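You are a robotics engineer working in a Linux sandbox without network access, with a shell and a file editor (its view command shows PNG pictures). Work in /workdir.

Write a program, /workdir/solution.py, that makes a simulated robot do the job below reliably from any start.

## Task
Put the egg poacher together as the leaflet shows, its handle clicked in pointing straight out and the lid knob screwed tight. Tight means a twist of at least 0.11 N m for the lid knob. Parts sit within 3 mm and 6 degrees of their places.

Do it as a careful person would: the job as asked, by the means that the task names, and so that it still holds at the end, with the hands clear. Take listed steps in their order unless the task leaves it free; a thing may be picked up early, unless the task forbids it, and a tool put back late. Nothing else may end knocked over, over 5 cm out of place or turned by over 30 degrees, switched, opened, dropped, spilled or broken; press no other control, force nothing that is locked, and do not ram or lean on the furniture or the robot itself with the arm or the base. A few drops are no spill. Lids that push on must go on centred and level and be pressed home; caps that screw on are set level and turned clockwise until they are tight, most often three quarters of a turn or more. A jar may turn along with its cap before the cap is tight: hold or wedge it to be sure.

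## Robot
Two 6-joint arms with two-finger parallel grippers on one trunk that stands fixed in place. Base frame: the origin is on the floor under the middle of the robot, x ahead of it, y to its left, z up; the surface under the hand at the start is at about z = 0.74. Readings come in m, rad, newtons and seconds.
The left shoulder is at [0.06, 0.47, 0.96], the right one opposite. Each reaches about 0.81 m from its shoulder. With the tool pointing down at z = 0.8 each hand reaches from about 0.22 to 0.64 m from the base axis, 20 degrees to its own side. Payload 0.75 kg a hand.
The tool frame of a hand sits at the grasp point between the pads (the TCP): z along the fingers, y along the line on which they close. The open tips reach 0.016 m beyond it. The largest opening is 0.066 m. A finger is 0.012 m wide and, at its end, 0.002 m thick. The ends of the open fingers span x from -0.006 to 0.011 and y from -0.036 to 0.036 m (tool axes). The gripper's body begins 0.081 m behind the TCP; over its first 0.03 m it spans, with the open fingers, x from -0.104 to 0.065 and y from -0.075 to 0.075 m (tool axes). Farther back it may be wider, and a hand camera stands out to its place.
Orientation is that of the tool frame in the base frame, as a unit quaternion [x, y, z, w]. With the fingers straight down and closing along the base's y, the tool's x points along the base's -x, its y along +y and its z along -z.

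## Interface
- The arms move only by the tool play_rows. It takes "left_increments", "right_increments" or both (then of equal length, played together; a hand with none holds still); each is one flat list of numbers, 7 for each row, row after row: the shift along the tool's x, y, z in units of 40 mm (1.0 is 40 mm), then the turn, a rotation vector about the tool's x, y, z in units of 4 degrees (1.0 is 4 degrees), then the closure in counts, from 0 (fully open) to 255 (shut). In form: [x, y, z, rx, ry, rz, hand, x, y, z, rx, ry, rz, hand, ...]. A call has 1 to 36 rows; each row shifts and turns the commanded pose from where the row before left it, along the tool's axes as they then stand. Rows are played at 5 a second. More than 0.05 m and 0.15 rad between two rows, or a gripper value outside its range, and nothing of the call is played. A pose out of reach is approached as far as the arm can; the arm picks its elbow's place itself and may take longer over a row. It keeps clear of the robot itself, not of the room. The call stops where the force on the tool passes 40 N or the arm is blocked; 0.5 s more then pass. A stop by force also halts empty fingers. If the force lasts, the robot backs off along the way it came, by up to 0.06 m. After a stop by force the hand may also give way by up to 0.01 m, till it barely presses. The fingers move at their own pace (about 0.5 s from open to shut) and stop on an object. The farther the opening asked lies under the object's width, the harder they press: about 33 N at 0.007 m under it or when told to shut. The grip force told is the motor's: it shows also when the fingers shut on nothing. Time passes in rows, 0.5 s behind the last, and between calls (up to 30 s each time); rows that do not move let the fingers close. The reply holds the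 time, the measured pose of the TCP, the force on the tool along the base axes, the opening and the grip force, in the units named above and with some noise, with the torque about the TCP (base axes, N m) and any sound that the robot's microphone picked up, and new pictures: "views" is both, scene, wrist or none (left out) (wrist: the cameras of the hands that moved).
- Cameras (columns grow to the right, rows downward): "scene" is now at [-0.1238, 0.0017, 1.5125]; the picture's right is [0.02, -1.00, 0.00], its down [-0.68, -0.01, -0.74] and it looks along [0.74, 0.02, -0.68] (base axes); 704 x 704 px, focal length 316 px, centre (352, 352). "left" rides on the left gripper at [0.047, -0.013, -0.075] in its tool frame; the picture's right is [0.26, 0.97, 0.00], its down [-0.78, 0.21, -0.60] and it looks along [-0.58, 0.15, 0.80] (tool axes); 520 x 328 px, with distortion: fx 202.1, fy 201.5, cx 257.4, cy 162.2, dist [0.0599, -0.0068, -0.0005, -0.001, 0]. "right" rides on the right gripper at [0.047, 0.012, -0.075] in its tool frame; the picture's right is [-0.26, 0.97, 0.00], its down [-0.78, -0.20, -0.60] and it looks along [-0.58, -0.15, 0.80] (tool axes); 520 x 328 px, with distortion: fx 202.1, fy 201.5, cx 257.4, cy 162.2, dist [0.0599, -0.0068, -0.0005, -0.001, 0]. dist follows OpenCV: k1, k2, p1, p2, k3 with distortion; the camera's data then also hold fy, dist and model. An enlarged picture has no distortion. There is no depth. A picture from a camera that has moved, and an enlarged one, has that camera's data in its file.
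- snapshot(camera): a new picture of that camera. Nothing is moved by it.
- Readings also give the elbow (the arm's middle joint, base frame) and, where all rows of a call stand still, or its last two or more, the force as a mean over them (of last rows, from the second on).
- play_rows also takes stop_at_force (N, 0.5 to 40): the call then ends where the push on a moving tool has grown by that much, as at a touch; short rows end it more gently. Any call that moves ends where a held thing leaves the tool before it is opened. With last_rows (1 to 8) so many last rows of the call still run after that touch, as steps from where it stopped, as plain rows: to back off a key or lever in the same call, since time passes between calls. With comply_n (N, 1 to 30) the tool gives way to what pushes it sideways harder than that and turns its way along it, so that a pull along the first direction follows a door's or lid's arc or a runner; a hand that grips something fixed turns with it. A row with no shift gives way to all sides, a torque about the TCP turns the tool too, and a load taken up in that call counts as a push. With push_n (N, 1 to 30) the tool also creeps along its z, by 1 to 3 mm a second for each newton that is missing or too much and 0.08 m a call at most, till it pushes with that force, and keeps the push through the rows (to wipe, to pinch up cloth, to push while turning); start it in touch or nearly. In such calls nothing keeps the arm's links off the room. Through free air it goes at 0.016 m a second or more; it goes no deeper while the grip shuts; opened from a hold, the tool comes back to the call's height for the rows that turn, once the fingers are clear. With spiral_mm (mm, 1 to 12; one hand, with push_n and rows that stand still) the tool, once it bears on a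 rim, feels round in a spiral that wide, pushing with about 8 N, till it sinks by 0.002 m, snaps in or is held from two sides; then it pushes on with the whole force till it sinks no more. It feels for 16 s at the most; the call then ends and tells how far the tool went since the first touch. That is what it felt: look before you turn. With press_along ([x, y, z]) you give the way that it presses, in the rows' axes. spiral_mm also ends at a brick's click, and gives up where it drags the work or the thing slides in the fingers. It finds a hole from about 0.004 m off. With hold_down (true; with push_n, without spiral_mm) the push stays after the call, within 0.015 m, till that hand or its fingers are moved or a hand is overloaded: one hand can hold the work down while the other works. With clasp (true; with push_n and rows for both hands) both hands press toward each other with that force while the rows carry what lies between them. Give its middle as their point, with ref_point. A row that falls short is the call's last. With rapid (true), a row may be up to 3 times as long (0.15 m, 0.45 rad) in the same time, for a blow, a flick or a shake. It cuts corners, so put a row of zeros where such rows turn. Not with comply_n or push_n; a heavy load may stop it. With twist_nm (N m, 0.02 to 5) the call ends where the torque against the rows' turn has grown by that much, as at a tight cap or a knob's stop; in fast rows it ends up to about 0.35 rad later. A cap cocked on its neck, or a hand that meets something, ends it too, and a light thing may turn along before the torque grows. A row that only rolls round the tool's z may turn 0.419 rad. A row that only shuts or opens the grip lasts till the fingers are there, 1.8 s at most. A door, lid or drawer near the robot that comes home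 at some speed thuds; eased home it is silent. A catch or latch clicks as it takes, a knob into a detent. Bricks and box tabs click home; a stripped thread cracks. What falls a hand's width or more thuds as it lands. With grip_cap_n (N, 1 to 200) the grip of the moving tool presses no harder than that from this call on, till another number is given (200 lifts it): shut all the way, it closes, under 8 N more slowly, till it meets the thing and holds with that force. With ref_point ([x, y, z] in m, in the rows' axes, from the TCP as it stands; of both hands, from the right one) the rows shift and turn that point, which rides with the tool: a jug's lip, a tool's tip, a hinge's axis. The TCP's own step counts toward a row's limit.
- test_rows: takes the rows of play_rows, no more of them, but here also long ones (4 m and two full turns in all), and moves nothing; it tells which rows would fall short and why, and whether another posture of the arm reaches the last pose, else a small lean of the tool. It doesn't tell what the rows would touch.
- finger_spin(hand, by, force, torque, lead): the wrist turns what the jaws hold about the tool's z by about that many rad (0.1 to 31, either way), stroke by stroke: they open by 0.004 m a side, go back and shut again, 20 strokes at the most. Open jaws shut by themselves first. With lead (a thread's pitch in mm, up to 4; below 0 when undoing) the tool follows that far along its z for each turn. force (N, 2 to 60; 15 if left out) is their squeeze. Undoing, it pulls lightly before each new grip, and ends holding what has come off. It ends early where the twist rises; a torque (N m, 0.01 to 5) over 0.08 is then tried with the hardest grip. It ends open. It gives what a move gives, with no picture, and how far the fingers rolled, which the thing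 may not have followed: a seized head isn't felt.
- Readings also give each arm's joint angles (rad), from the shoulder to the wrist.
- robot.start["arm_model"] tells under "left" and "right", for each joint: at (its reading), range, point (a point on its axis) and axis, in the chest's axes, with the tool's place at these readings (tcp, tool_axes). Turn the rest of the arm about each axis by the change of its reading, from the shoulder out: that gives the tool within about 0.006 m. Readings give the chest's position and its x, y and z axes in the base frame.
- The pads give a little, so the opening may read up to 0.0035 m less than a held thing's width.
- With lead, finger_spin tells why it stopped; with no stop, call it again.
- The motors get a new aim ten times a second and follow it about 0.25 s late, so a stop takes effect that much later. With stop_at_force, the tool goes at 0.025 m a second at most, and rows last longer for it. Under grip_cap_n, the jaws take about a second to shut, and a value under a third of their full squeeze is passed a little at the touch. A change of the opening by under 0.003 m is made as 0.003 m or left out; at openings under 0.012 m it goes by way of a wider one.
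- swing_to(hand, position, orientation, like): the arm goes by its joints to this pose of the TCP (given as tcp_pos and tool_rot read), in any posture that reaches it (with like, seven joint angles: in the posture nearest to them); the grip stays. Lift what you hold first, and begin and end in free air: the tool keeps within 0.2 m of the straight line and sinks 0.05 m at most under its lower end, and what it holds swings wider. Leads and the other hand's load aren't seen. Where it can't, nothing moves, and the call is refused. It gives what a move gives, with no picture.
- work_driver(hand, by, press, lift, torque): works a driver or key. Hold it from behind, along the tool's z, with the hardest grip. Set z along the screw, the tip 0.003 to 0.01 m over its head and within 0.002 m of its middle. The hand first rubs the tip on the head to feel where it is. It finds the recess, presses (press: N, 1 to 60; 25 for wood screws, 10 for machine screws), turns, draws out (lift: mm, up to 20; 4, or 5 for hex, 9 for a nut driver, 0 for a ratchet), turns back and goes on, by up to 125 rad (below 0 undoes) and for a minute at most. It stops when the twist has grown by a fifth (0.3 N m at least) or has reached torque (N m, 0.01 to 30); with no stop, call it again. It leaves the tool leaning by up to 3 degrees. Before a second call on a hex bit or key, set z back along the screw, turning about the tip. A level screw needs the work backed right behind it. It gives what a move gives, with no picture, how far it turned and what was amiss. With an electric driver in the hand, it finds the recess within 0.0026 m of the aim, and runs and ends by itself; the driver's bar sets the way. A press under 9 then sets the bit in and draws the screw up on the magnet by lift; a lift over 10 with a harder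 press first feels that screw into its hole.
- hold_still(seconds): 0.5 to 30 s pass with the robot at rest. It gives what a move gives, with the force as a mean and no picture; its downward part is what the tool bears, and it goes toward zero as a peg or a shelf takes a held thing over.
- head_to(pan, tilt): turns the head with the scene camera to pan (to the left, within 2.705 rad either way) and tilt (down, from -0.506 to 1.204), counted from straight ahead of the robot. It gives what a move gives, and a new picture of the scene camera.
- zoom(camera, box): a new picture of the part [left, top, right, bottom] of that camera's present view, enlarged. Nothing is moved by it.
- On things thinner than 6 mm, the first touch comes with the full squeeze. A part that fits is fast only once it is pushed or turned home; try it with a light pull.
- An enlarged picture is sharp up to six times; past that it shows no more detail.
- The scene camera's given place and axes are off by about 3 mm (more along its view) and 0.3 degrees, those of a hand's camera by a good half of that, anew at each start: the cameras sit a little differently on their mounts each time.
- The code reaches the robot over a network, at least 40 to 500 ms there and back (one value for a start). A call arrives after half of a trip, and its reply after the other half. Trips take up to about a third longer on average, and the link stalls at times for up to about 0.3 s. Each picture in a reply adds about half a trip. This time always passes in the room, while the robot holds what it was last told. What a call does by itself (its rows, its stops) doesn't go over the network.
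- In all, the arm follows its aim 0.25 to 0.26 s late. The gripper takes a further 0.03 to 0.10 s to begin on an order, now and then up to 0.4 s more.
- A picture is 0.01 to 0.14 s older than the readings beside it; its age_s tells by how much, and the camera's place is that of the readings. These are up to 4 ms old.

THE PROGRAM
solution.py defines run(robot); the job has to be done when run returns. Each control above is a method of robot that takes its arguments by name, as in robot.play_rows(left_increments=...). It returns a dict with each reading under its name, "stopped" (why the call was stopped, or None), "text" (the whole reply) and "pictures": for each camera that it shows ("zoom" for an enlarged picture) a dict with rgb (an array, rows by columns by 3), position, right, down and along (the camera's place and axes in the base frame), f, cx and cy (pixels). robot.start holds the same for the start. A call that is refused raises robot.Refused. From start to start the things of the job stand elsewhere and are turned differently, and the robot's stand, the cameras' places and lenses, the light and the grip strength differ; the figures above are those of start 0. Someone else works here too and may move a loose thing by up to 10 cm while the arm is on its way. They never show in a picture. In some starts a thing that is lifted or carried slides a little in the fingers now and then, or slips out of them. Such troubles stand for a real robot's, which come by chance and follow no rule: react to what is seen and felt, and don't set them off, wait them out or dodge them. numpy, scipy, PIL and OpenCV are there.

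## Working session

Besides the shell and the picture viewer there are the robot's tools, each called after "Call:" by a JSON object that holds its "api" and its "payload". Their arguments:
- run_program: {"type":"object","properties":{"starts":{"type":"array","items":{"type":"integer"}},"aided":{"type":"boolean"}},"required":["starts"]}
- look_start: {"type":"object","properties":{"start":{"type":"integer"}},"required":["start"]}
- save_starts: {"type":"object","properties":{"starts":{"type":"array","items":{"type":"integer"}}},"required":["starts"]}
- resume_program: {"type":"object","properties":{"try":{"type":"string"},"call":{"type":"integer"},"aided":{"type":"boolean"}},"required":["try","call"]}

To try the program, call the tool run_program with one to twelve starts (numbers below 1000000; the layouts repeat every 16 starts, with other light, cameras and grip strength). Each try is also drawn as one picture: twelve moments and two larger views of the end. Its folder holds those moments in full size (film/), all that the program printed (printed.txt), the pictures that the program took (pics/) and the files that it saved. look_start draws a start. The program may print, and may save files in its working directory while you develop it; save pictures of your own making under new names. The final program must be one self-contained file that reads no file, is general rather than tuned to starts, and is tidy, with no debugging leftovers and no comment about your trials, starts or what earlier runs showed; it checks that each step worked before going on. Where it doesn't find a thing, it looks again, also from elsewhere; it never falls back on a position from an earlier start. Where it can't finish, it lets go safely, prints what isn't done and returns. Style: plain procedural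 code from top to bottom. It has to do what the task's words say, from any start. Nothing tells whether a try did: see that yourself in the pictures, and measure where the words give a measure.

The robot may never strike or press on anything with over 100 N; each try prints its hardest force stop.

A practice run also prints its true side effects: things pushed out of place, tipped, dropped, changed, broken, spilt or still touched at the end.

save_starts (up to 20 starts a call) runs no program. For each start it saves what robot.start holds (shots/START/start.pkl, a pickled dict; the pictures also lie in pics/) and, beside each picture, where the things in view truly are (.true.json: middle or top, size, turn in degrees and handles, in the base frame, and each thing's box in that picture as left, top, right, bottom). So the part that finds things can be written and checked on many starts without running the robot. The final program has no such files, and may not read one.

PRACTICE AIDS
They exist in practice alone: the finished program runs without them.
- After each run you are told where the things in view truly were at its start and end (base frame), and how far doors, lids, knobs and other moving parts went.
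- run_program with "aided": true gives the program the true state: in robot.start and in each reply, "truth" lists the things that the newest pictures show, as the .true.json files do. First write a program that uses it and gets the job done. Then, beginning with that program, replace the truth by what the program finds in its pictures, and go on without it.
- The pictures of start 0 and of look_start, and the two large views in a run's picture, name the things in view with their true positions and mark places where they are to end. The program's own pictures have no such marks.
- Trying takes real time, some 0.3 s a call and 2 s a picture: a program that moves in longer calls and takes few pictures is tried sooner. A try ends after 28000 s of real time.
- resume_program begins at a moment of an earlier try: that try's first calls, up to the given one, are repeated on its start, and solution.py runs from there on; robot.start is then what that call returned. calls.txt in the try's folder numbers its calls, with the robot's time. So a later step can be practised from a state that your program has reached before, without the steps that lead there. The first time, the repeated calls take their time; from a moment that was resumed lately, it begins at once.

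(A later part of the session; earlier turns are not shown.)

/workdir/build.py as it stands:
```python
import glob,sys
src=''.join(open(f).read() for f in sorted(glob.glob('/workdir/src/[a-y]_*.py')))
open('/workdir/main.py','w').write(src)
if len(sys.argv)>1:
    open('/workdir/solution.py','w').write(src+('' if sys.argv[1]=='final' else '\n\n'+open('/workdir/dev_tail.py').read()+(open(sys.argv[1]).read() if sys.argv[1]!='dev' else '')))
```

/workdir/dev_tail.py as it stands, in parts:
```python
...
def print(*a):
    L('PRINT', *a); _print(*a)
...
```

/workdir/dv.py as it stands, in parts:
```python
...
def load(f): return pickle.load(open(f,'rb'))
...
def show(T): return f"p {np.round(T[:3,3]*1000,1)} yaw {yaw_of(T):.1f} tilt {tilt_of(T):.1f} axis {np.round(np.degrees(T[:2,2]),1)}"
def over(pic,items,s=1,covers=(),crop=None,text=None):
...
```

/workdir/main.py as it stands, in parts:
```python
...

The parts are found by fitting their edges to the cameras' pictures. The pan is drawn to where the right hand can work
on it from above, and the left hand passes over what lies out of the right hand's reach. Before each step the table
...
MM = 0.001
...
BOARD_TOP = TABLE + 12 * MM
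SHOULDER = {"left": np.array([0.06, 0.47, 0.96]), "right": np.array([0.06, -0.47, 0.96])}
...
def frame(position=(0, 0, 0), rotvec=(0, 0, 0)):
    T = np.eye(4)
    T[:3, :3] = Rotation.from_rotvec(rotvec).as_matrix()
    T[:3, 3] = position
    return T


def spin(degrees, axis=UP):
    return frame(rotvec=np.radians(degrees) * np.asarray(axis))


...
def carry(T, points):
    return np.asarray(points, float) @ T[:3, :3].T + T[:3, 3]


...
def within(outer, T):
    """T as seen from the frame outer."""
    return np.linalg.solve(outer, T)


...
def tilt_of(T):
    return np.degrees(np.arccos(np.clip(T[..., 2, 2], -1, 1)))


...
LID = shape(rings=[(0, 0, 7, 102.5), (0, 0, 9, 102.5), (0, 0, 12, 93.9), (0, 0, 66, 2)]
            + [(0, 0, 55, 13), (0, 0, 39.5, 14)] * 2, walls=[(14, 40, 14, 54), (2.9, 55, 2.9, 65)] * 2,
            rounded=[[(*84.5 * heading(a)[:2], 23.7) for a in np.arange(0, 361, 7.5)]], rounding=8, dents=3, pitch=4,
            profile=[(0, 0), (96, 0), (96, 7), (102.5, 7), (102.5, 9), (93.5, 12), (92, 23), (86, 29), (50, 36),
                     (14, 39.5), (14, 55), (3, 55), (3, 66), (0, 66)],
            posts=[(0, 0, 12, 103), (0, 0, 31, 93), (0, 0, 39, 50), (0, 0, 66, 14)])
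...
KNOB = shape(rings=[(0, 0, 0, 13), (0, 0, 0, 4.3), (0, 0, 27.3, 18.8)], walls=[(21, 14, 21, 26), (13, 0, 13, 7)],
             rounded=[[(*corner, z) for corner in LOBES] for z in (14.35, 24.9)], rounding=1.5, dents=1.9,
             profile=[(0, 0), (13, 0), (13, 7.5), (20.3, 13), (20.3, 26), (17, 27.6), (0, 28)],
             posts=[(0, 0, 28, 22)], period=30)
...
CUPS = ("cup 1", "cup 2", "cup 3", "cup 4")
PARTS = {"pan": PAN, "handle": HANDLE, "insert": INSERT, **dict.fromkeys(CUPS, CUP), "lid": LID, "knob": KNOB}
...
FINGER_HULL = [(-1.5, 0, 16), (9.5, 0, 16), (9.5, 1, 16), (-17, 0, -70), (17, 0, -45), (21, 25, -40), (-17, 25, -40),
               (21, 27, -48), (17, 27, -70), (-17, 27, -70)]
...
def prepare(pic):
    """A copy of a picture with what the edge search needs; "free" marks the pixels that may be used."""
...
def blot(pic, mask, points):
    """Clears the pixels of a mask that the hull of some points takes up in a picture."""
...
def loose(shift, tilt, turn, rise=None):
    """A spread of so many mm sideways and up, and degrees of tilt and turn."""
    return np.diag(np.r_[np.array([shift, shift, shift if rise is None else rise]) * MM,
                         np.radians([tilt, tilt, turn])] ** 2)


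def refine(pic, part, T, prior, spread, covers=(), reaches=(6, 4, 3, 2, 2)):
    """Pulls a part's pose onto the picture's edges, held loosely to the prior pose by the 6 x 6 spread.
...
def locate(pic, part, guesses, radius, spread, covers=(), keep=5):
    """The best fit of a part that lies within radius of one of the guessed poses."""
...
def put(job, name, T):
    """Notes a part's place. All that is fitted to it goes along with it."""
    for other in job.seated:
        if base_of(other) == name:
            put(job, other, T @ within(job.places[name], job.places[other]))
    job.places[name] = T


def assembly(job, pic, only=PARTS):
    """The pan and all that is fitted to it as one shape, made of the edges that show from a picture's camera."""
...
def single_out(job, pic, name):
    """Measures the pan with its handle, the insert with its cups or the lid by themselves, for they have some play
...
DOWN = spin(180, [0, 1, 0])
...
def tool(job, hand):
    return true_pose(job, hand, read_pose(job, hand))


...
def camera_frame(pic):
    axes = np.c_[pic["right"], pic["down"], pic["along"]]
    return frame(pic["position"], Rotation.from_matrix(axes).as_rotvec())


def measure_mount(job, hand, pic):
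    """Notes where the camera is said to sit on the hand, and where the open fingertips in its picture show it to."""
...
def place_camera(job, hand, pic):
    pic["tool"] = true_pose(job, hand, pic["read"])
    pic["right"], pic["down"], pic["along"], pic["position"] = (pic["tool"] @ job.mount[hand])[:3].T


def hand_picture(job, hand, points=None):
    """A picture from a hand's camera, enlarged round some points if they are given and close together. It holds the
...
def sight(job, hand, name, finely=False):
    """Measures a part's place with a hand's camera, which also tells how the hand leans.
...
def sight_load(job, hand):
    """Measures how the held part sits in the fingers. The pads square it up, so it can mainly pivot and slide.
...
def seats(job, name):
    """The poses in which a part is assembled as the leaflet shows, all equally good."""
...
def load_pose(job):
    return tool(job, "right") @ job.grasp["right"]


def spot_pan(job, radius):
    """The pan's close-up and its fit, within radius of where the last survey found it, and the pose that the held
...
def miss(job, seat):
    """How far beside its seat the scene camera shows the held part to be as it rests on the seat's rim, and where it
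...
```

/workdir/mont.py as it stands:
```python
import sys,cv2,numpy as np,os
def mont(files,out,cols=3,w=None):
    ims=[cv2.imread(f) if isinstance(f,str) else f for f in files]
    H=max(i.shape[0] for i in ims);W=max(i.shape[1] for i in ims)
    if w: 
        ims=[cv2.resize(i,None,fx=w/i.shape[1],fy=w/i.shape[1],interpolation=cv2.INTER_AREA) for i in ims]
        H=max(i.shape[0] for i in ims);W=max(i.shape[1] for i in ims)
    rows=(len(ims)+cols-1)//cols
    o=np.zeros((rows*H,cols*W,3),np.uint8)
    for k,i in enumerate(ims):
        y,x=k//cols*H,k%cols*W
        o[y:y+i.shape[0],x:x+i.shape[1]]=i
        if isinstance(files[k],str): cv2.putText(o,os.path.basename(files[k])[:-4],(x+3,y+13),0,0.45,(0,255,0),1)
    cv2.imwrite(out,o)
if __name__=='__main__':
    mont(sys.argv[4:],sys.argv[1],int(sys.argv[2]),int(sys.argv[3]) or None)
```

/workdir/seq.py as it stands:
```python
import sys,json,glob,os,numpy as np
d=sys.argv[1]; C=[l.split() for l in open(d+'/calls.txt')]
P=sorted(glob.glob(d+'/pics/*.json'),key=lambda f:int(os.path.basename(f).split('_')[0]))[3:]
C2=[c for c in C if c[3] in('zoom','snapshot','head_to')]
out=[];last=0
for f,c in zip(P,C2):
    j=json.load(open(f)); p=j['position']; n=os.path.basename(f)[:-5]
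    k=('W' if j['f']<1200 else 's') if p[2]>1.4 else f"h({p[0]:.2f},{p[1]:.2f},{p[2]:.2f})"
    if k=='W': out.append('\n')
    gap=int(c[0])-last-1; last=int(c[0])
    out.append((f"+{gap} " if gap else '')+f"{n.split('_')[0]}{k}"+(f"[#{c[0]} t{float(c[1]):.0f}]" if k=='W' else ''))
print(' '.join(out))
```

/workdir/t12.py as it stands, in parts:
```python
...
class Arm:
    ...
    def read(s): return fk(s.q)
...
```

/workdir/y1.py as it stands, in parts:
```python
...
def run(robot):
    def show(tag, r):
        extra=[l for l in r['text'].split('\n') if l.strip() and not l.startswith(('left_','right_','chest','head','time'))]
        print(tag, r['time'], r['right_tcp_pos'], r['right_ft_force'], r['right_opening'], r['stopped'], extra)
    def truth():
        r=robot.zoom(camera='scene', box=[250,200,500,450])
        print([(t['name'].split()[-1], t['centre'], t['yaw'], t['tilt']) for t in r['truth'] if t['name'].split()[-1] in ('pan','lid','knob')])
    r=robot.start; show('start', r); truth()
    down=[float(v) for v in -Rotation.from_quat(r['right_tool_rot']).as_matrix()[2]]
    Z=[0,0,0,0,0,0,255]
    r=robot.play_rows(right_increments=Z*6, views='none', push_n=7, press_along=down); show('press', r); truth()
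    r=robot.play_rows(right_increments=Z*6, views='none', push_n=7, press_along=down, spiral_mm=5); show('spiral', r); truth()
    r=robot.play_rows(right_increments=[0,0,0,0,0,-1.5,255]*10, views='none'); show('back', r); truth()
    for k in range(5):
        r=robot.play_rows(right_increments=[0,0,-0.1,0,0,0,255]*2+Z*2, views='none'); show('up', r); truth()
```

```bash
cd /workdir && sed -n 1,400p src/b_shapes.py | grep -n -A22 "^LID\b\|^LID =\|^KNOB" | head -90; grep -n "SEAT" src/*.py | head -20
```

```text
112:LID = shape(rings=[(0, 0, 7, 102.5), (0, 0, 9, 102.5), (0, 0, 12, 93.9), (0, 0, 66, 2)]
113-            + [(0, 0, 55, 13), (0, 0, 39.5, 14)] * 2, walls=[(14, 40, 14, 54), (2.9, 55, 2.9, 65)] * 2,
114-            rounded=[[(*84.5 * heading(a)[:2], 23.7) for a in np.arange(0, 361, 7.5)]], rounding=8, dents=3, pitch=4,
115-            profile=[(0, 0), (96, 0), (96, 7), (102.5, 7), (102.5, 9), (93.5, 12), (92, 23), (86, 29), (50, 36),
116-                     (14, 39.5), (14, 55), (3, 55), (3, 66), (0, 66)],
117-            posts=[(0, 0, 12, 103), (0, 0, 31, 93), (0, 0, 39, 50), (0, 0, 66, 14)])
118-LOBES = [(19.3 + 0.56 * np.cos(np.radians(12 * a))) * heading(a)[:2] for a in np.arange(0, 361, 7.5)]
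119:KNOB = shape(rings=[(0, 0, 0, 13), (0, 0, 0, 4.3), (0, 0, 27.3, 18.8)], walls=[(21, 14, 21, 26), (13, 0, 13, 7)],
120-             rounded=[[(*corner, z) for corner in LOBES] for z in (14.35, 24.9)], rounding=1.5, dents=1.9,
121-             profile=[(0, 0), (13, 0), (13, 7.5), (20.3, 13), (20.3, 26), (17, 27.6), (0, 28)],
122-             posts=[(0, 0, 28, 22)], period=30)
123-TAB = np.array([28.8, 0, 36.5])
124-CUPS = ("cup 1", "cup 2", "cup 3", "cup 4")
125-PARTS = {"pan": PAN, "handle": HANDLE, "insert": INSERT, **dict.fromkeys(CUPS, CUP), "lid": LID, "knob": KNOB}
126-
127-# The fingers, in the tool's frame: the outline of the open tips, and the hull of one finger from its pad outward.
128-FINGERTIPS = shape(loops=[[(15, 47 * s, -14), (9.2, 33.4 * s, 16), (-1.2, 33.4 * s, 16), (-6.7, 33.4 * s, -14)]
129-                          for s in (1, -1)], pitch=1.5)
130-FINGER_HULL = [(-1.5, 0, 16), (9.5, 0, 16), (9.5, 1, 16), (-17, 0, -70), (17, 0, -45), (21, 25, -40), (-17, 25, -40),
131-               (21, 27, -48), (17, 27, -70), (-17, 27, -70)]
src/f_plans.py:5:HANDLE_SEAT = frame(np.array([117.3, 0, 22.6]) * MM)
src/f_plans.py:60:        return np.array([pan @ HANDLE_SEAT])
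src/f_plans.py:128:    body, handle = posts_at(PAN, pan), posts_at(HANDLE, pan @ HANDLE_SEAT)
src/h_steps.py:130:        load[2, 3] = pan.pose[2, 3] + HANDLE_SEAT[2, 3] + 2 * MM
```

```bash
cd /workdir && python3 build.py && cat > t31.py <<'E'
from dv import *
import main, json, sys
D='runs/035_start71/pics/'
def P(n):
    j=json.load(open(D+n+'.json')); j['rgb']=cv2.imread(D+n+'.png')[:,:,::-1].copy(); return j
class R:
    q=[]
    def snapshot(s,camera): return {'pictures':{camera:P(s.q.pop(0))}}
    def zoom(s,camera,box): return {'pictures':{'zoom':P(s.q.pop(0))}}
robot=R()
import re
S=pickle.load(open('shots/71/start.pkl','rb'))
job = SimpleNamespace(robot=robot, now=S, places={}, surveyed={}, seated=[], doubted=set(), mount={}, mount_told={}, lens={}, descent={},
     grasp={}, held=dict.fromkeys(SHOULDER), lean=dict.fromkeys(SHOULDER, np.zeros(2)), lean_spread=dict.fromkeys(SHOULDER, np.radians(3) ** 2 * np.eye(2)),tries=dict.fromkeys(PARTS,0))
measure_mount(job,'right',S['pictures']['right'])
job.places['pan']=frame([.490,-.131,BOARD_TOP])@spin(-83)
for n in ['handle','insert',*CUPS,'lid']:
    job.places[n]=seats(job,n)[0]; job.seated.append(n)
pic=prepare(P('982_zoom'))
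put(job,'pan',locate(pic,assembly(job,pic),[job.places['pan']@spin(a) for a in range(-6,7,3)],20*MM,loose(5,.05,3,.2)).pose)
print(single_out(job,pic,'pan'),single_out(job,pic,'lid'),show(job.places['lid']),show(job.places['pan']))
ims=[]
_hp=main.hand_picture
def hp(*a):
    hp.p=_hp(*a); return hp.p
main.hand_picture=hp
for n in ('984_right','986_right'):
    robot.q=[n]; sight(job,'right','lid'); print(n,show(job.places['lid']),np.degrees(job.lean['right']))
    ims.append(over(hp.p,[(assembly(job,hp.p),job.places['pan'])],2))
seat=seats(job,'knob')[0]; print(show(seat))
job.now=dict(job.now,right_opening=.0405)
for n in ('1007_zoom','1010_zoom','1026_zoom','1028_zoom','1031_zoom'):
    robot.q=[n]; pic=hand_picture(job,'right',np.array([[0,0,0],[0,0,0.001]])+[.4,-.2,.8]) if 0 else None
    pic=prepare(P(n)); pic['read']=camera_frame(pic)@np.linalg.inv(job.mount_told['right']); place_camera(job,'right',pic)
    for side in (1, -1):
        corners = (np.array(FINGER_HULL) * MM + [0, .0405 / 2, 0]) * [1, side, 1]
        blot(pic, pic["free"], carry(pic["tool"], np.vstack([np.linspace(a, b, 8) for a in corners for b in corners])))
    fs=[locate(pic,KNOB,[pic['tool']@frame([.004,0,z*MM])@DOWN@spin(a) for a in (0,10,20)],5*MM,loose(2,2,4),keep=6) for z in range(18,34,2)]
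    f=max(fs,key=lambda f:f.score)
    print(n,show(pic['tool']@DOWN),'| knob',np.round(within(pic['tool'],f.pose)[:3,3]*1000,1),round(f.score,2),'off',np.round((f.pose-seat)[:3,3]*1000,1),[(round(within(pic['tool'],f.pose)[2,3]*1000,1),round(f.score,2)) for f in fs])
    ims.append(over(pic,[(KNOB,f.pose)],1))
mont(ims[:4],'m.png',2,780)
E
ls shots/71 2>/dev/null || echo need
```

```text
need
```

Call:
{"api": "save_starts", "payload": {"starts": [71]}}

```text
shots/71: start.pkl, pics/000_scene.true.json, pics/000_right.true.json, pics/000_left.true.json
```

```bash
cd /workdir && python3 t31.py
```

```text
0.6338197370241185 0.6299502793976196 p [ 502.9 -133.7  802.9] yaw -80.5 tilt 0.0 axis [0. 0.] p [ 503.3 -136.   752. ] yaw -80.5 tilt 0.0 axis [0. 0.]
984_right p [ 491.1 -138.1  799.3] yaw -82.0 tilt 0.0 axis [0. 0.] [-1.5    0.787]
986_right p [ 491.8 -136.9  798.2] yaw -81.8 tilt 0.0 axis [0. 0.] [-2.056  0.792]
p [ 491.8 -136.9  853.2] yaw -81.8 tilt 0.0 axis [0. 0.]
1007_zoom p [ 302.9 -247.3  825.3] yaw 65.8 tilt 0.5 axis [-0.5 -0.2] | knob [-0.3 -0.3 24.6] 0.57 off [-188.4 -110.2  -52.5] [(np.float64(17.9), np.float64(0.28)), (np.float64(20.4), np.float64(0.28)), (np.float64(21.7), np.float64(0.34)), (np.float64(24.2), np.float64(0.55)), (np.float64(24.6), np.float64(0.57)), (np.float64(27.5), np.float64(0.3)), (np.float64(29.8), np.float64(0.3)), (np.float64(31.9), np.float64(0.27))]
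1010_zoom p [ 488.9 -134.1  956.3] yaw 7.9 tilt 0.5 axis [-0.2  0.5] | knob [-0.  -0.3 24.6] 0.57 off [-2.8  2.4 78.5] [(np.float64(17.5), np.float64(0.3)), (np.float64(20.2), np.float64(0.33)), (np.float64(21.6), np.float64(0.39)), (np.float64(24.0), np.float64(0.54)), (np.float64(24.6), np.float64(0.57)), (np.float64(27.5), np.float64(0.3)), (np.float64(31.1), np.float64(0.25)), (np.float64(31.9), np.float64(0.25))]
1026_zoom p [ 491.  -133.7  886.2] yaw 8.0 tilt 0.1 axis [-0.   0.1] | knob [ 0.  -0.2 24.6] 0.56 off [-0.9  3.   8.4] [(np.float64(17.8), np.float64(0.37)), (np.float64(20.0), np.float64(0.39)), (np.float64(23.8), np.float64(0.51)), (np.float64(24.1), np.float64(0.53)), (np.float64(24.6), np.float64(0.56)), (np.float64(27.6), np.float64(0.3)), (np.float64(29.2), np.float64(0.24)), (np.float64(31.6), np.float64(0.24))]
1028_zoom p [ 491.  -133.7  885.9] yaw 8.0 tilt 0.0 axis [0. 0.] | knob [ 0.3 -0.3 24.1] 0.55 off [-1.1  2.9  8.5] [(np.float64(17.8), np.float64(0.3)), (np.float64(19.5), np.float64(0.38)), (np.float64(22.4), np.float64(0.38)), (np.float64(24.1), np.float64(0.55)), (np.float64(24.9), np.float64(0.44)), (np.float64(27.7), np.float64(0.31)), (np.float64(29.9), np.float64(0.26)), (np.float64(32.1), np.float64(0.25))]
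1031_zoom p [ 493.8 -132.   885.3] yaw 8.0 tilt 0.2 axis [-0.1 -0.2] | knob [ 0.1 -0.3 24. ] 0.56 off [1.9 4.6 8.1] [(np.float64(18.1), np.float64(0.32)), (np.float64(19.7), np.float64(0.38)), (np.float64(22.8), np.float64(0.53)), (np.float64(23.6), np.float64(0.52)), (np.float64(24.0), np.float64(0.56)), (np.float64(27.6), np.float64(0.3)), (np.float64(30.4), np.float64(0.26)), (np.float64(31.7), np.float64(0.24))]
```

```bash
cd /workdir && python3 - <<'E'
import glob,re,numpy as np
rows=[]
for f in sorted(glob.glob('runs/02[4-9]*/log.txt')+glob.glob('runs/03*/log.txt')):
    t=open(f).read().split('\n'); on=False; z=None; offs=[]
    for l in t:
        s=l.strip()
        if s.startswith('> put_on'): on='knob' in s
        if s.startswith('> tighten'): on=False
        if on and '_see_lid' in s: z=float(re.findall(r'\[([^\]]*)\]',s)[0].split()[2])
        if on and s.startswith('off seat'): offs.append(float(re.findall(r'\[([^\]]*)\]',s)[0].split()[2]))
    if offs: rows.append((z-803,offs[-1],offs[0])); print(f[5:-8],f'lid dz {z-803:.1f} in {offs[-1]} in_nominal {offs[-1]+z-803:.1f} first {offs[0]}')
r=np.array(rows); print(r.mean(0),r.std(0),np.corrcoef(r[:,0],r[:,1])[0,1])
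for w in (0,.2,.3,.4,.5,.7,1): print(w,(r[:,1]+w*r[:,0]).mean().round(2),(r[:,1]+w*r[:,0]).std().round(2))
E
```

```text
024_start1 lid dz 1.1 in 3.3 in_nominal 4.4 first 3.3
024_start10 lid dz 0.6 in 4.7 in_nominal 5.3 first 4.7
024_start4 lid dz -3.3 in 7.8 in_nominal 4.5 first 7.8
024_start5 lid dz -0.5 in 4.5 in_nominal 4.0 first 11.6
024_start6 lid dz 2.9 in 4.1 in_nominal 7.0 first 4.1
024_start8 lid dz 0.9 in 5.4 in_nominal 6.3 first 12.4
025_start0 lid dz 0.0 in 6.1 in_nominal 6.1 first 6.1
025_start11 lid dz 1.8 in 6.0 in_nominal 7.8 first 6.0
025_start12 lid dz -0.5 in 5.2 in_nominal 4.7 first 12.5
025_start13 lid dz 1.1 in 5.0 in_nominal 6.1 first 5.0
025_start14 lid dz 1.4 in 5.0 in_nominal 6.4 first 11.7
025_start15 lid dz 1.2 in 3.5 in_nominal 4.7 first 10.3
025_start2 lid dz -0.9 in 6.5 in_nominal 5.6 first 6.5
025_start3 lid dz -0.5 in 4.0 in_nominal 3.5 first 4.0
025_start7 lid dz 0.7 in 4.7 in_nominal 5.4 first 11.5
025_start9 lid dz 1.5 in 4.1 in_nominal 5.6 first 4.1
026_start16 lid dz 1.5 in 4.7 in_nominal 6.2 first 10.5
026_start17 lid dz 0.7 in 4.5 in_nominal 5.2 first 11.7
026_start18 lid dz 1.5 in 5.8 in_nominal 7.3 first 5.8
026_start19 lid dz 1.6 in 3.6 in_nominal 5.2 first 8.5
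026_start20 lid dz 1.4 in 4.2 in_nominal 5.6 first 4.2
026_start21 lid dz 1.9 in 4.2 in_nominal 6.1 first 4.2
026_start22 lid dz 2.1 in 4.9 in_nominal 7.0 first 11.6
026_start23 lid dz -0.5 in 4.9 in_nominal 4.4 first 12.0
026_start24 lid dz -0.6 in 5.9 in_nominal 5.3 first 13.4
026_start25 lid dz -0.9 in 5.4 in_nominal 4.5 first 12.0
026_start26 lid dz -0.1 in 4.1 in_nominal 4.0 first 11.0
026_start27 lid dz 1.6 in 5.8 in_nominal 7.4 first 12.5
027_start28 lid dz 1.2 in 3.4 in_nominal 4.6 first 10.5
027_start29 lid dz 2.6 in 4.1 in_nominal 6.7 first 4.1
027_start30 lid dz 0.4 in 3.9 in_nominal 4.3 first 11.3
027_start31 lid dz -0.4 in 5.0 in_nominal 4.6 first 12.0
027_start36 lid dz 0.7 in 3.1 in_nominal 3.8 first 8.3
027_start37 lid dz 0.9 in 4.2 in_nominal 5.1 first 4.2
027_start38 lid dz 2.3 in 4.5 in_nominal 6.8 first 11.4
027_start39 lid dz 0.2 in 7.0 in_nominal 7.2 first 11.5
027_start40 lid dz 2.1 in 5.0 in_nominal 7.1 first 5.0
027_start41 lid dz 1.8 in 4.2 in_nominal 6.0 first 4.2
027_start42 lid dz -0.5 in 4.4 in_nominal 3.9 first 12.4
027_start43 lid dz 2.4 in 5.3 in_nominal 7.7 first 12.0
[0.785  4.8    8.6475] [1.21974383 0.9989995  3.42089078] -0.44336445931850504
0 4.8 1.0
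0.2 4.96 0.92
0.3 5.04 0.9
0.4 5.11 0.9
0.5 5.19 0.91
0.7 5.35 0.99
1 5.59 1.19
```

```bash
cd /workdir && sed -n 50,75p src/f_plans.py; python3 - <<'E'
import glob,re,numpy as np,collections
R=collections.defaultdict(list)
nom={'pan':752,'insert':752+42.5,'lid':803}
for f in sorted(glob.glob('runs/02[5-9]*/log.txt')+glob.glob('runs/03*/log.txt')):
    t=open(f).read().split('\n'); name=None
    for l in t+['> survey']:
        s=l.strip()
        if s.startswith(('> put_on','> survey')):
            if name and offs and z is not None: R[name].append((z,offs,f[5:-8]))
            name=s.split()[2] if 'put_on' in s else None; offs=[]; z=None; fetching=True
            base={'cup':'insert','knob':'lid'}.get(name,'pan')
        if not name: continue
        if f'_see_{base}' in s: z=float(re.findall(r'\[([^\]]*)\]',s)[0].split()[2])-nom[base]
        if s.startswith('off seat'): offs.append((s.split()[2]=='True',float(re.findall(r'\[([^\]]*)\]',s)[0].split()[2])))
for name,rows in R.items():
    r=np.array([(z,o[-1][1]) for z,o,_ in rows if o[-1][0]])
    print(name,len(r),'dz mean/sd/min/max',r[:,0].mean().round(1),r[:,0].std().round(1),r[:,0].min().round(1),r[:,0].max().round(1))
    for w in (0,.3,.5,.7,1):
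        v=r[:,1]+w*r[:,0]; print('   w',w,v.mean().round(2),v.std().round(2),v.min().round(1),v.max().round(1))
    print('   False:',sorted((o,round(o+.5*z,1)) for z,os,_ in rows for ok,o in os if not ok)[:25])
E
```

```text
            beside = np.hypot(points[..., 0] - x, points[..., 1] - y) - radius
            clear = np.minimum(clear, np.maximum(beside, points[..., 2] - top))
        cost += (np.maximum(6 * MM - clear.min(-1), 0) / (1.5 * MM)) ** 2
    return cost


def seats(job, name):
    """The poses in which a part is assembled as the leaflet shows, all equally good."""
    pan = job.places["pan"]
    if name == "handle":
        return np.array([pan @ HANDLE_SEAT])
    if name == "insert":
        return np.array([pan @ frame(42.5 * MM * UP) @ spin(a) for a in range(0, 360, 90)])
    if name in CUPS:
        holes = [job.places["insert"] @ spin(a) @ frame([52 * MM, 0, -22 * MM]) for a in range(45, 360, 90)]
        filled = [job.places[cup][:3, 3] for cup in CUPS if cup in job.seated and cup != name]
        return np.array([T for T in holes if all(np.linalg.norm(T[:3, 3] - point) > 0.03 for point in filled)])
    base = pan @ frame(51 * MM * UP) if name == "lid" else job.places["lid"] @ frame(55 * MM * UP)
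    return np.array([base @ spin(a) for a in range(0, 360, 15)])


def obstacles(job, name, T):
    """The posts that the fingers must keep off when a part is at T. Over the pan, the pan itself is not one."""
    x, y, z = (T - job.places["pan"])[:3, 3]
    over_pan = np.hypot(x, y) < (0.125 if z > 15 * MM else 0.09)
    return posts_round(job, name, *(["pan", *job.seated] if over_pan else []))
handle 50 dz mean/sd/min/max -0.1 1.8 -5.3 5.0
   w 0 3.05 1.4 0.2 7.7
   w 0.3 3.03 1.39 0.7 7.4
   w 0.5 3.01 1.49 0.7 8.4
   w 0.7 3.0 1.67 0.3 9.4
   w 1 2.98 2.02 -1.3 10.9
   False: [(7.2, 9.3), (7.9, 5.0), (8.8, 5.9), (8.8, 5.9), (10.5, 10.8), (10.9, 13.0), (11.2, 5.6), (11.4, 11.6), (11.9, 12.0), (12.1, 12.2), (12.4, 12.3), (12.5, 11.1), (12.6, 12.7), (12.6, 12.7), (12.7, 12.4), (12.7, 12.6), (12.9, 15.0), (13.1, 12.7), (13.2, 12.3), (13.2, 12.3), (13.6, 13.3), (13.7, 12.6), (13.7, 12.6), (13.8, 13.9), (14.1, 8.5)]
insert 46 dz mean/sd/min/max -0.3 3.1 -7.3 5.2
   w 0 0.28 1.1 -2.9 3.1
   w 0.3 0.2 1.26 -3.2 2.3
   w 0.5 0.15 1.67 -3.4 3.1
   w 0.7 0.1 2.17 -4.0 3.9
   w 1 0.02 3.01 -5.2 5.4
   False: [(6.6, 7.0), (6.8, 4.4), (6.8, 6.3), (6.9, 6.4), (8.5, 7.5), (9.2, 8.9), (9.6, 7.2), (9.9, 10.8), (10.5, 10.2), (10.5, 11.0), (10.7, 9.7), (11.0, 10.0), (12.6, 11.5), (13.8, 12.8), (14.5, 14.2), (14.7, 16.1), (14.8, 14.7), (15.4, 15.2), (15.9, 15.8), (16.1, 15.2), (16.5, 15.5), (16.5, 17.5), (16.6, 17.5), (16.9, 16.5)]
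cup 138 dz mean/sd/min/max 0.1 1.9 -7.5 4.6
   w 0 0.89 1.07 -2.2 4.9
   w 0.3 0.93 1.08 -3.6 4.5
   w 0.5 0.95 1.24 -5.0 5.4
   w 0.7 0.97 1.49 -6.2 6.3
   w 1 1.0 1.94 -8.2 7.7
   False: [(11.4, 12.8), (11.8, 12.6), (12.2, 12.5), (12.8, 12.5), (13.4, 15.0), (13.5, 12.8), (13.7, 12.6), (13.9, 14.2), (14.5, 13.9), (14.5, 14.0), (14.5, 14.8), (20.7, 20.9)]
lid 34 dz mean/sd/min/max 0.6 1.4 -1.7 4.2
   w 0 0.85 0.87 -0.3 2.7
   w 0.3 1.04 1.04 -0.7 3.2
   w 0.5 1.16 1.23 -1.1 3.9
   w 0.7 1.28 1.44 -1.4 4.5
   w 1 1.47 1.8 -1.9 5.4
   False: [(3.2, 2.7), (3.3, 2.7), (6.6, 6.7), (6.7, 6.1), (7.7, 7.5)]
knob 34 dz mean/sd/min/max 0.9 1.0 -0.9 2.6
   w 0 4.77 0.9 3.1 7.0
   w 0.3 5.03 0.88 3.3 7.1
   w 0.5 5.21 0.92 3.5 7.1
   w 0.7 5.38 1.01 3.6 7.3
   w 1 5.64 1.19 3.5 7.8
   False: [(8.3, 8.7), (8.5, 9.3), (10.3, 10.9), (10.5, 11.1), (10.5, 11.2), (11.0, 10.9), (11.3, 11.5), (11.4, 11.8), (11.4, 12.5), (11.5, 11.6), (11.5, 11.9), (11.6, 11.7), (11.6, 12.7), (11.7, 12.1), (11.7, 12.4), (12.0, 11.6), (12.0, 11.8), (12.0, 11.8), (12.0, 13.2), (12.4, 12.2), (12.5, 12.2), (12.5, 13.3), (13.0, 12.7), (13.4, 13.1)]
```

View /workdir/m.png

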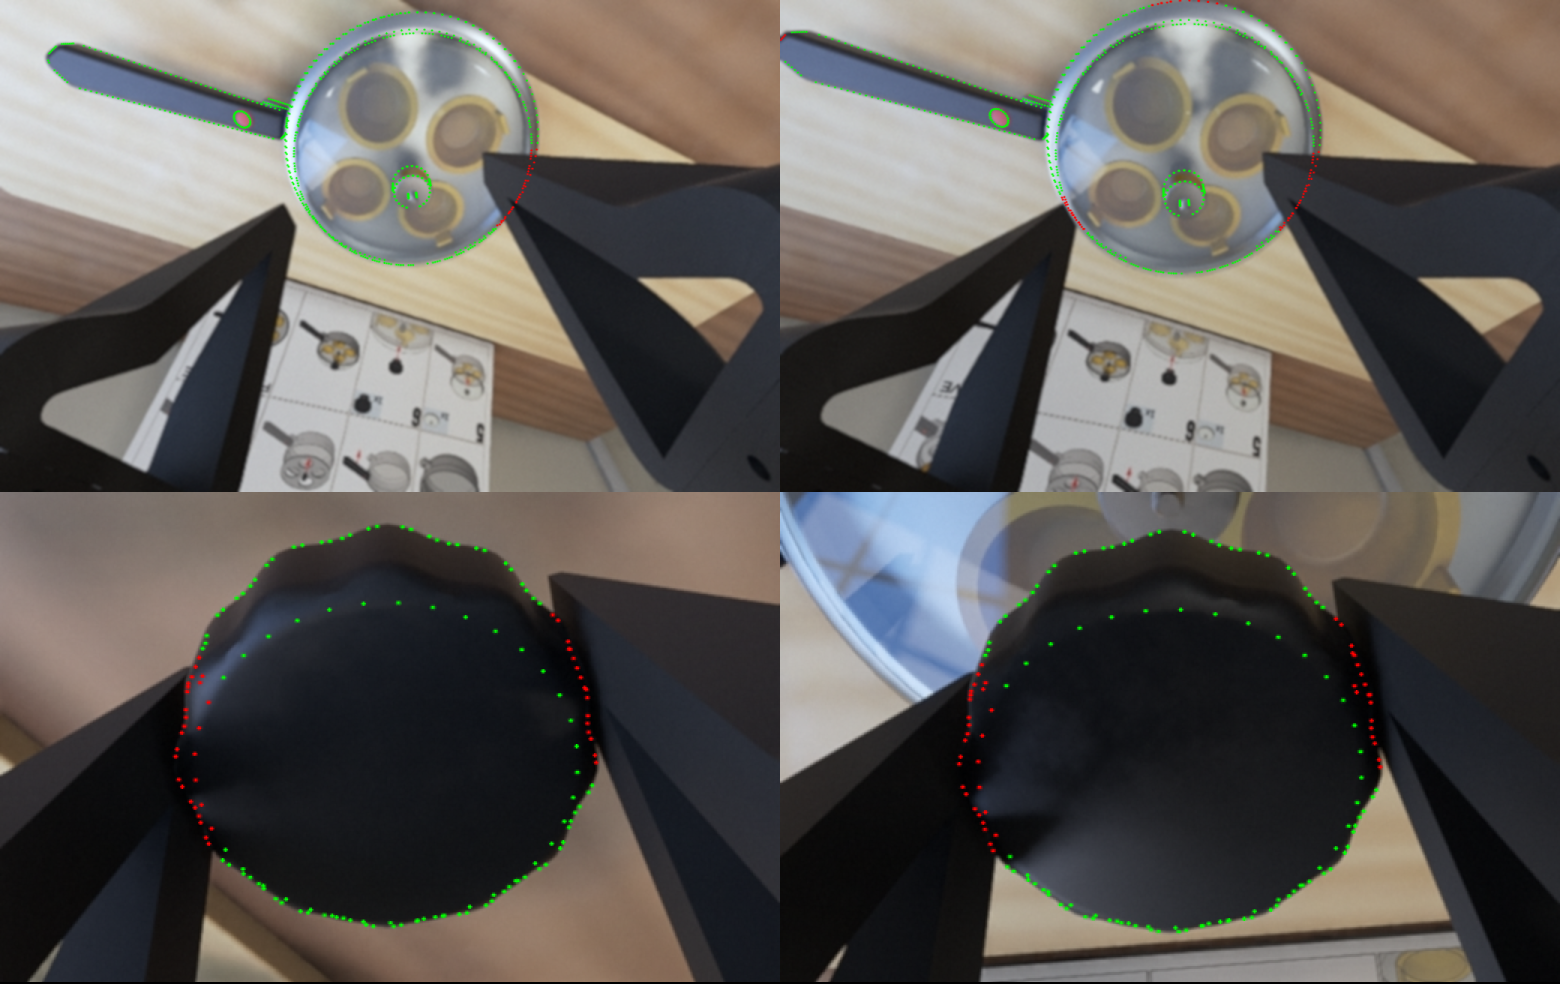

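```bash
cd /workdir && P=runs/035_start71/pics; python3 mont.py m.png 4 400 $P/812_zoom.png $P/830_right.png $P/831_zoom.png $P/834_zoom.png $P/857_zoom.png $P/863_zoom.png $P/887_zoom.png $P/903_zoom.png $P/904_zoom.png $P/907_zoom.png $P/932_zoom.png $P/975_right.png;  python3 seq.py runs/035_start71 | sed -n 19p | cut -c1-900
```

```text
 +25 787W[#729 t1159] 788s +1 790h(0.38,-0.16,1.03) +1 792h(0.38,-0.15,1.01) +1 794h(0.60,-0.45,0.95) +1 796h(0.60,-0.45,0.92) +12 810h(0.59,-0.45,0.94) +1 812s 813h(0.43,-0.14,1.01) +16 830h(0.43,-0.14,0.93) 831s +2 834s 835h(0.42,-0.14,1.01) +20 857h(0.40,-0.14,0.93) 
```

View /workdir/m.png

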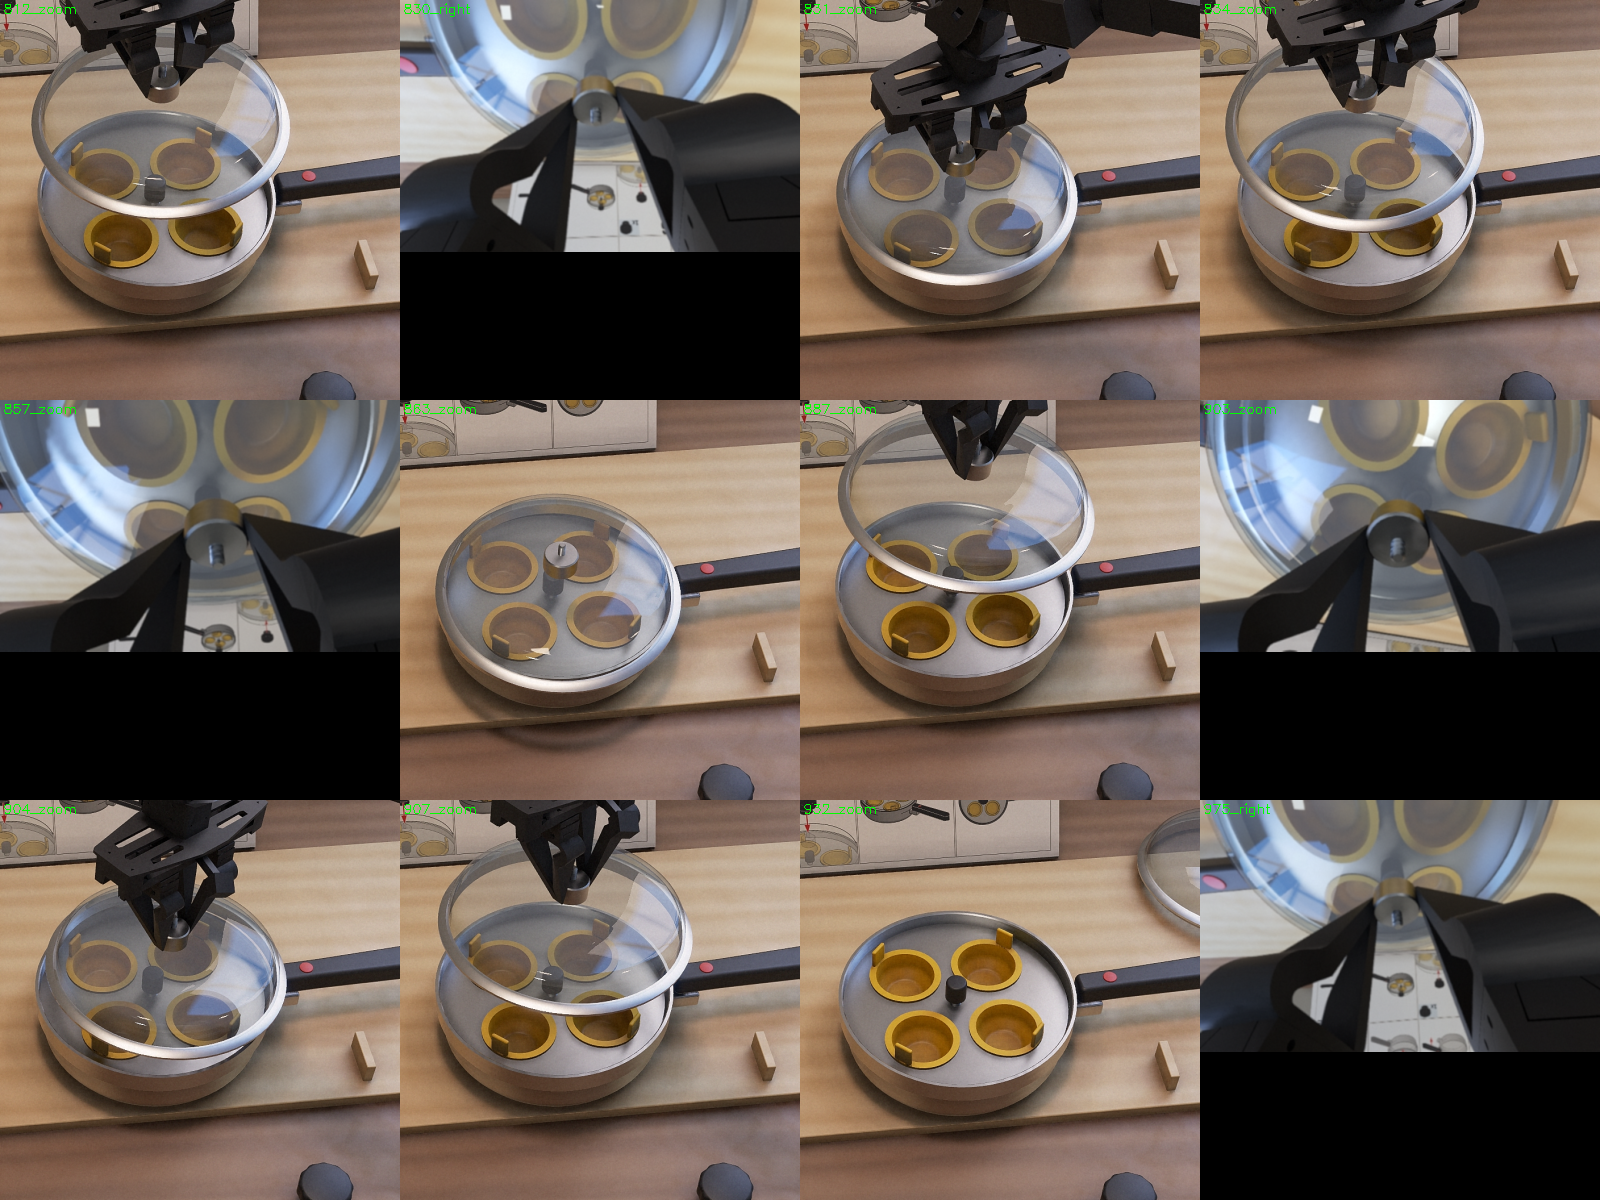

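```bash
cd /workdir && cat > t32.py <<'E'
from dv import *
import main, json, sys
D='runs/035_start71/pics/'
def P(n):
    j=json.load(open(D+n+'.json')); j['rgb']=cv2.imread(D+n+'.png')[:,:,::-1].copy(); return j
class R:
    q=[]
    def snapshot(s,camera): return {'pictures':{camera:P(s.q.pop(0))}}
    def zoom(s,camera,box): return {'pictures':{'zoom':P(s.q[0]),camera:P(s.q.pop(0))}}
robot=R()
S=pickle.load(open('shots/71/start.pkl','rb'))
job = SimpleNamespace(robot=robot, now=dict(S), places={}, surveyed={}, seated=[], doubted=set(), mount={}, mount_told={}, lens={}, descent={},
     grasp={}, held=dict.fromkeys(SHOULDER), lean=dict.fromkeys(SHOULDER, np.zeros(2)), lean_spread=dict.fromkeys(SHOULDER, np.radians(3) ** 2 * np.eye(2)),tries=dict.fromkeys(PARTS,0))
measure_mount(job,'right',S['pictures']['right'])
job.places['pan']=frame([.503,-.136,BOARD_TOP])@spin(-81)
for n in ['handle','insert',*CUPS]:
    job.places[n]=seats(job,n)[0]; job.seated.append(n)
pic=prepare(P('788_zoom'))
put(job,'pan',locate(pic,assembly(job,pic),[job.places['pan']@spin(a) for a in range(-6,7,3)],20*MM,loose(5,.05,3,.2)).pose)
print(single_out(job,pic,'pan'),single_out(job,pic,'insert'),show(job.places['pan']))
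job.surveyed['pan']=(job.places['pan'],1)
ims=[]
_hp=main.hand_picture
def hp(*a):
    hp.p=_hp(*a); return hp.p
main.hand_picture=hp
def at(n):
    robot.q=[n]; T=camera_frame(P(n))@np.linalg.inv(job.mount_told['right'])
    job.now['right_tcp_pos']=T[:3,3]; job.now['right_tool_rot']=Rotation.from_matrix(T[:3,:3]).as_quat()
for n in ('790_right','792_right'):
    at(n); sight(job,'right','pan'); print(n,show(job.places['pan']),np.degrees(job.lean['right']))
seat=seats(job,'lid')[0]; print(show(seat))
job.now['right_opening']=.0275; job.held['right']='lid'
at('813_right'); pic=hp(job,'right')
f=locate(pic,LID,[pic['tool']@frame([.004,0,z*MM])@spin(a,[0,1,0])@DOWN for a in (-10,-5,0,5,10) for z in range(48,66,3)],6*MM,loose(2,3,4),keep=12)
job.grasp['right']=within(pic['tool'],f.pose); print(f.score)
_refine=main.refine; _locate=main.locate
for n in ('810_zoom','813_right','830_right','835_zoom','857_zoom'):
    at(n); sight_load(job,'right'); L=load_pose(job)
    print(n,show(tool(job,'right')@DOWN),'| grasp',show(job.grasp['right']@DOWN),'| off',np.round((L-seat)[:3,3]*1000,1),round(tilt_of(L),1), round(refine(hp.p,LID,L,L,loose(.01,.01,.01),(),(2,)).score,2))
    ims.append(over(hp.p,[(LID,L)],2))
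    if n=='830_right':
        robot.q=['831_zoom']; job.scene=P('001_scene'); off,pan=miss(job,seat); print('miss',off*1000,show(pan))
        robot.q=['834_zoom']; _,seen,_=spot_pan(job,20*MM); print('seen',seen.score,show(seen.pose))
mont(ims[1:],'m.png',2,780)
E
python3 t32.py
```

```text
0.5572583601344289 0.5335485857874165 p [ 499.3 -135.5  752. ] yaw -85.2 tilt 0.0 axis [0. 0.]
790_right p [ 482.  -136.9  747. ] yaw -87.0 tilt 0.0 axis [0. 0.] [-0.68   2.564]
792_right p [ 482.9 -136.8  747.2] yaw -87.2 tilt 0.0 axis [0. 0.] [-0.778  2.5  ]
p [ 482.9 -136.8  798.2] yaw -87.2 tilt 0.0 axis [0. 0.]
0.7191965918575531Traceback (most recent call last):
  File "/workdir/t32.py", line 39, in <module>
    at(n); sight_load(job,'right'); L=load_pose(job)
    ~~^^^
  File "/workdir/t32.py", line 28, in at
    robot.q=[n]; T=camera_frame(P(n))@np.linalg.inv(job.mount_told['right'])
                                ~^^^
  File "/workdir/t32.py", line 5, in P
    j=json.load(open(D+n+'.json')); j['rgb']=cv2.imread(D+n+'.png')[:,:,::-1].copy(); return j
                ~~~~^^^^^^^^^^^^^
FileNotFoundError: [Errno 2] No such file or directory: 'runs/035_start71/pics/810_zoom.json'
```

```bash
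cd /workdir && sed -i "s/'810_zoom'/'810_right'/" t32.py && python3 t32.py
```

```text
0.5572583601344289 0.5335485857874165 p [ 499.3 -135.5  752. ] yaw -85.2 tilt 0.0 axis [0. 0.]
790_right p [ 482.  -136.9  747. ] yaw -87.0 tilt 0.0 axis [0. 0.] [-0.68   2.564]
792_right p [ 482.9 -136.8  747.2] yaw -87.2 tilt 0.0 axis [0. 0.] [-0.778  2.5  ]
p [ 482.9 -136.8  798.2] yaw -87.2 tilt 0.0 axis [0. 0.]
0.7191965918575531
810_right p [ 644.  -457.4  865.7] yaw -2.2 tilt 8.4 axis [-5.6 -6.3] | grasp p [11.5 -0.  57.5] yaw 0.1 tilt 8.8 axis [8.7 0.3] | off [ 155.4 -313.8    9.6] 7.6 0.76
813_right p [ 489.9 -133.1  942.3] yaw 18.5 tilt 8.7 axis [-8.4 -2.3] | grasp p [11.5  0.1 58.1] yaw 0.1 tilt 9.1 axis [9.1 0.4] | off [ 4.8  2.5 85. ] 0.4 0.73
830_right p [ 488.9 -135.   860.2] yaw 17.9 tilt 7.6 axis [-7.  -3.1] | grasp p [11.6 -1.5 68.4] yaw -0.2 tilt 13.6 axis [13.5 -0.1] | off [ 3.9  0.5 -7.3] 6.1 0.68
miss [ 1.093  0.419 -0.   ] p [ 499.3 -137.1  752. ] yaw -85.1 tilt 0.0 axis [0. 0.]
seen 0.5808941635791552 p [ 499.2 -135.1  752. ] yaw -85.1 tilt 0.0 axis [0. 0.]
835_zoom p [ 480.1 -130.   941.3] yaw 17.9 tilt 12.1 axis [-11.2  -4.4] | grasp p [11.1 -1.7 68.7] yaw -0.1 tilt 13.1 axis [13. -0.] | off [ 0.8  7.2 73.6] 1.2 0.48
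857_zoom p [ 470.8 -134.   870.6] yaw 17.5 tilt 14.8 axis [-13.5  -5.5] | grasp p [16.4 -0.4 64.7] yaw 0.6 tilt 18.3 axis [17.9  0.7] | off [-11.8   3.9   5.7] 4.0 0.55
```

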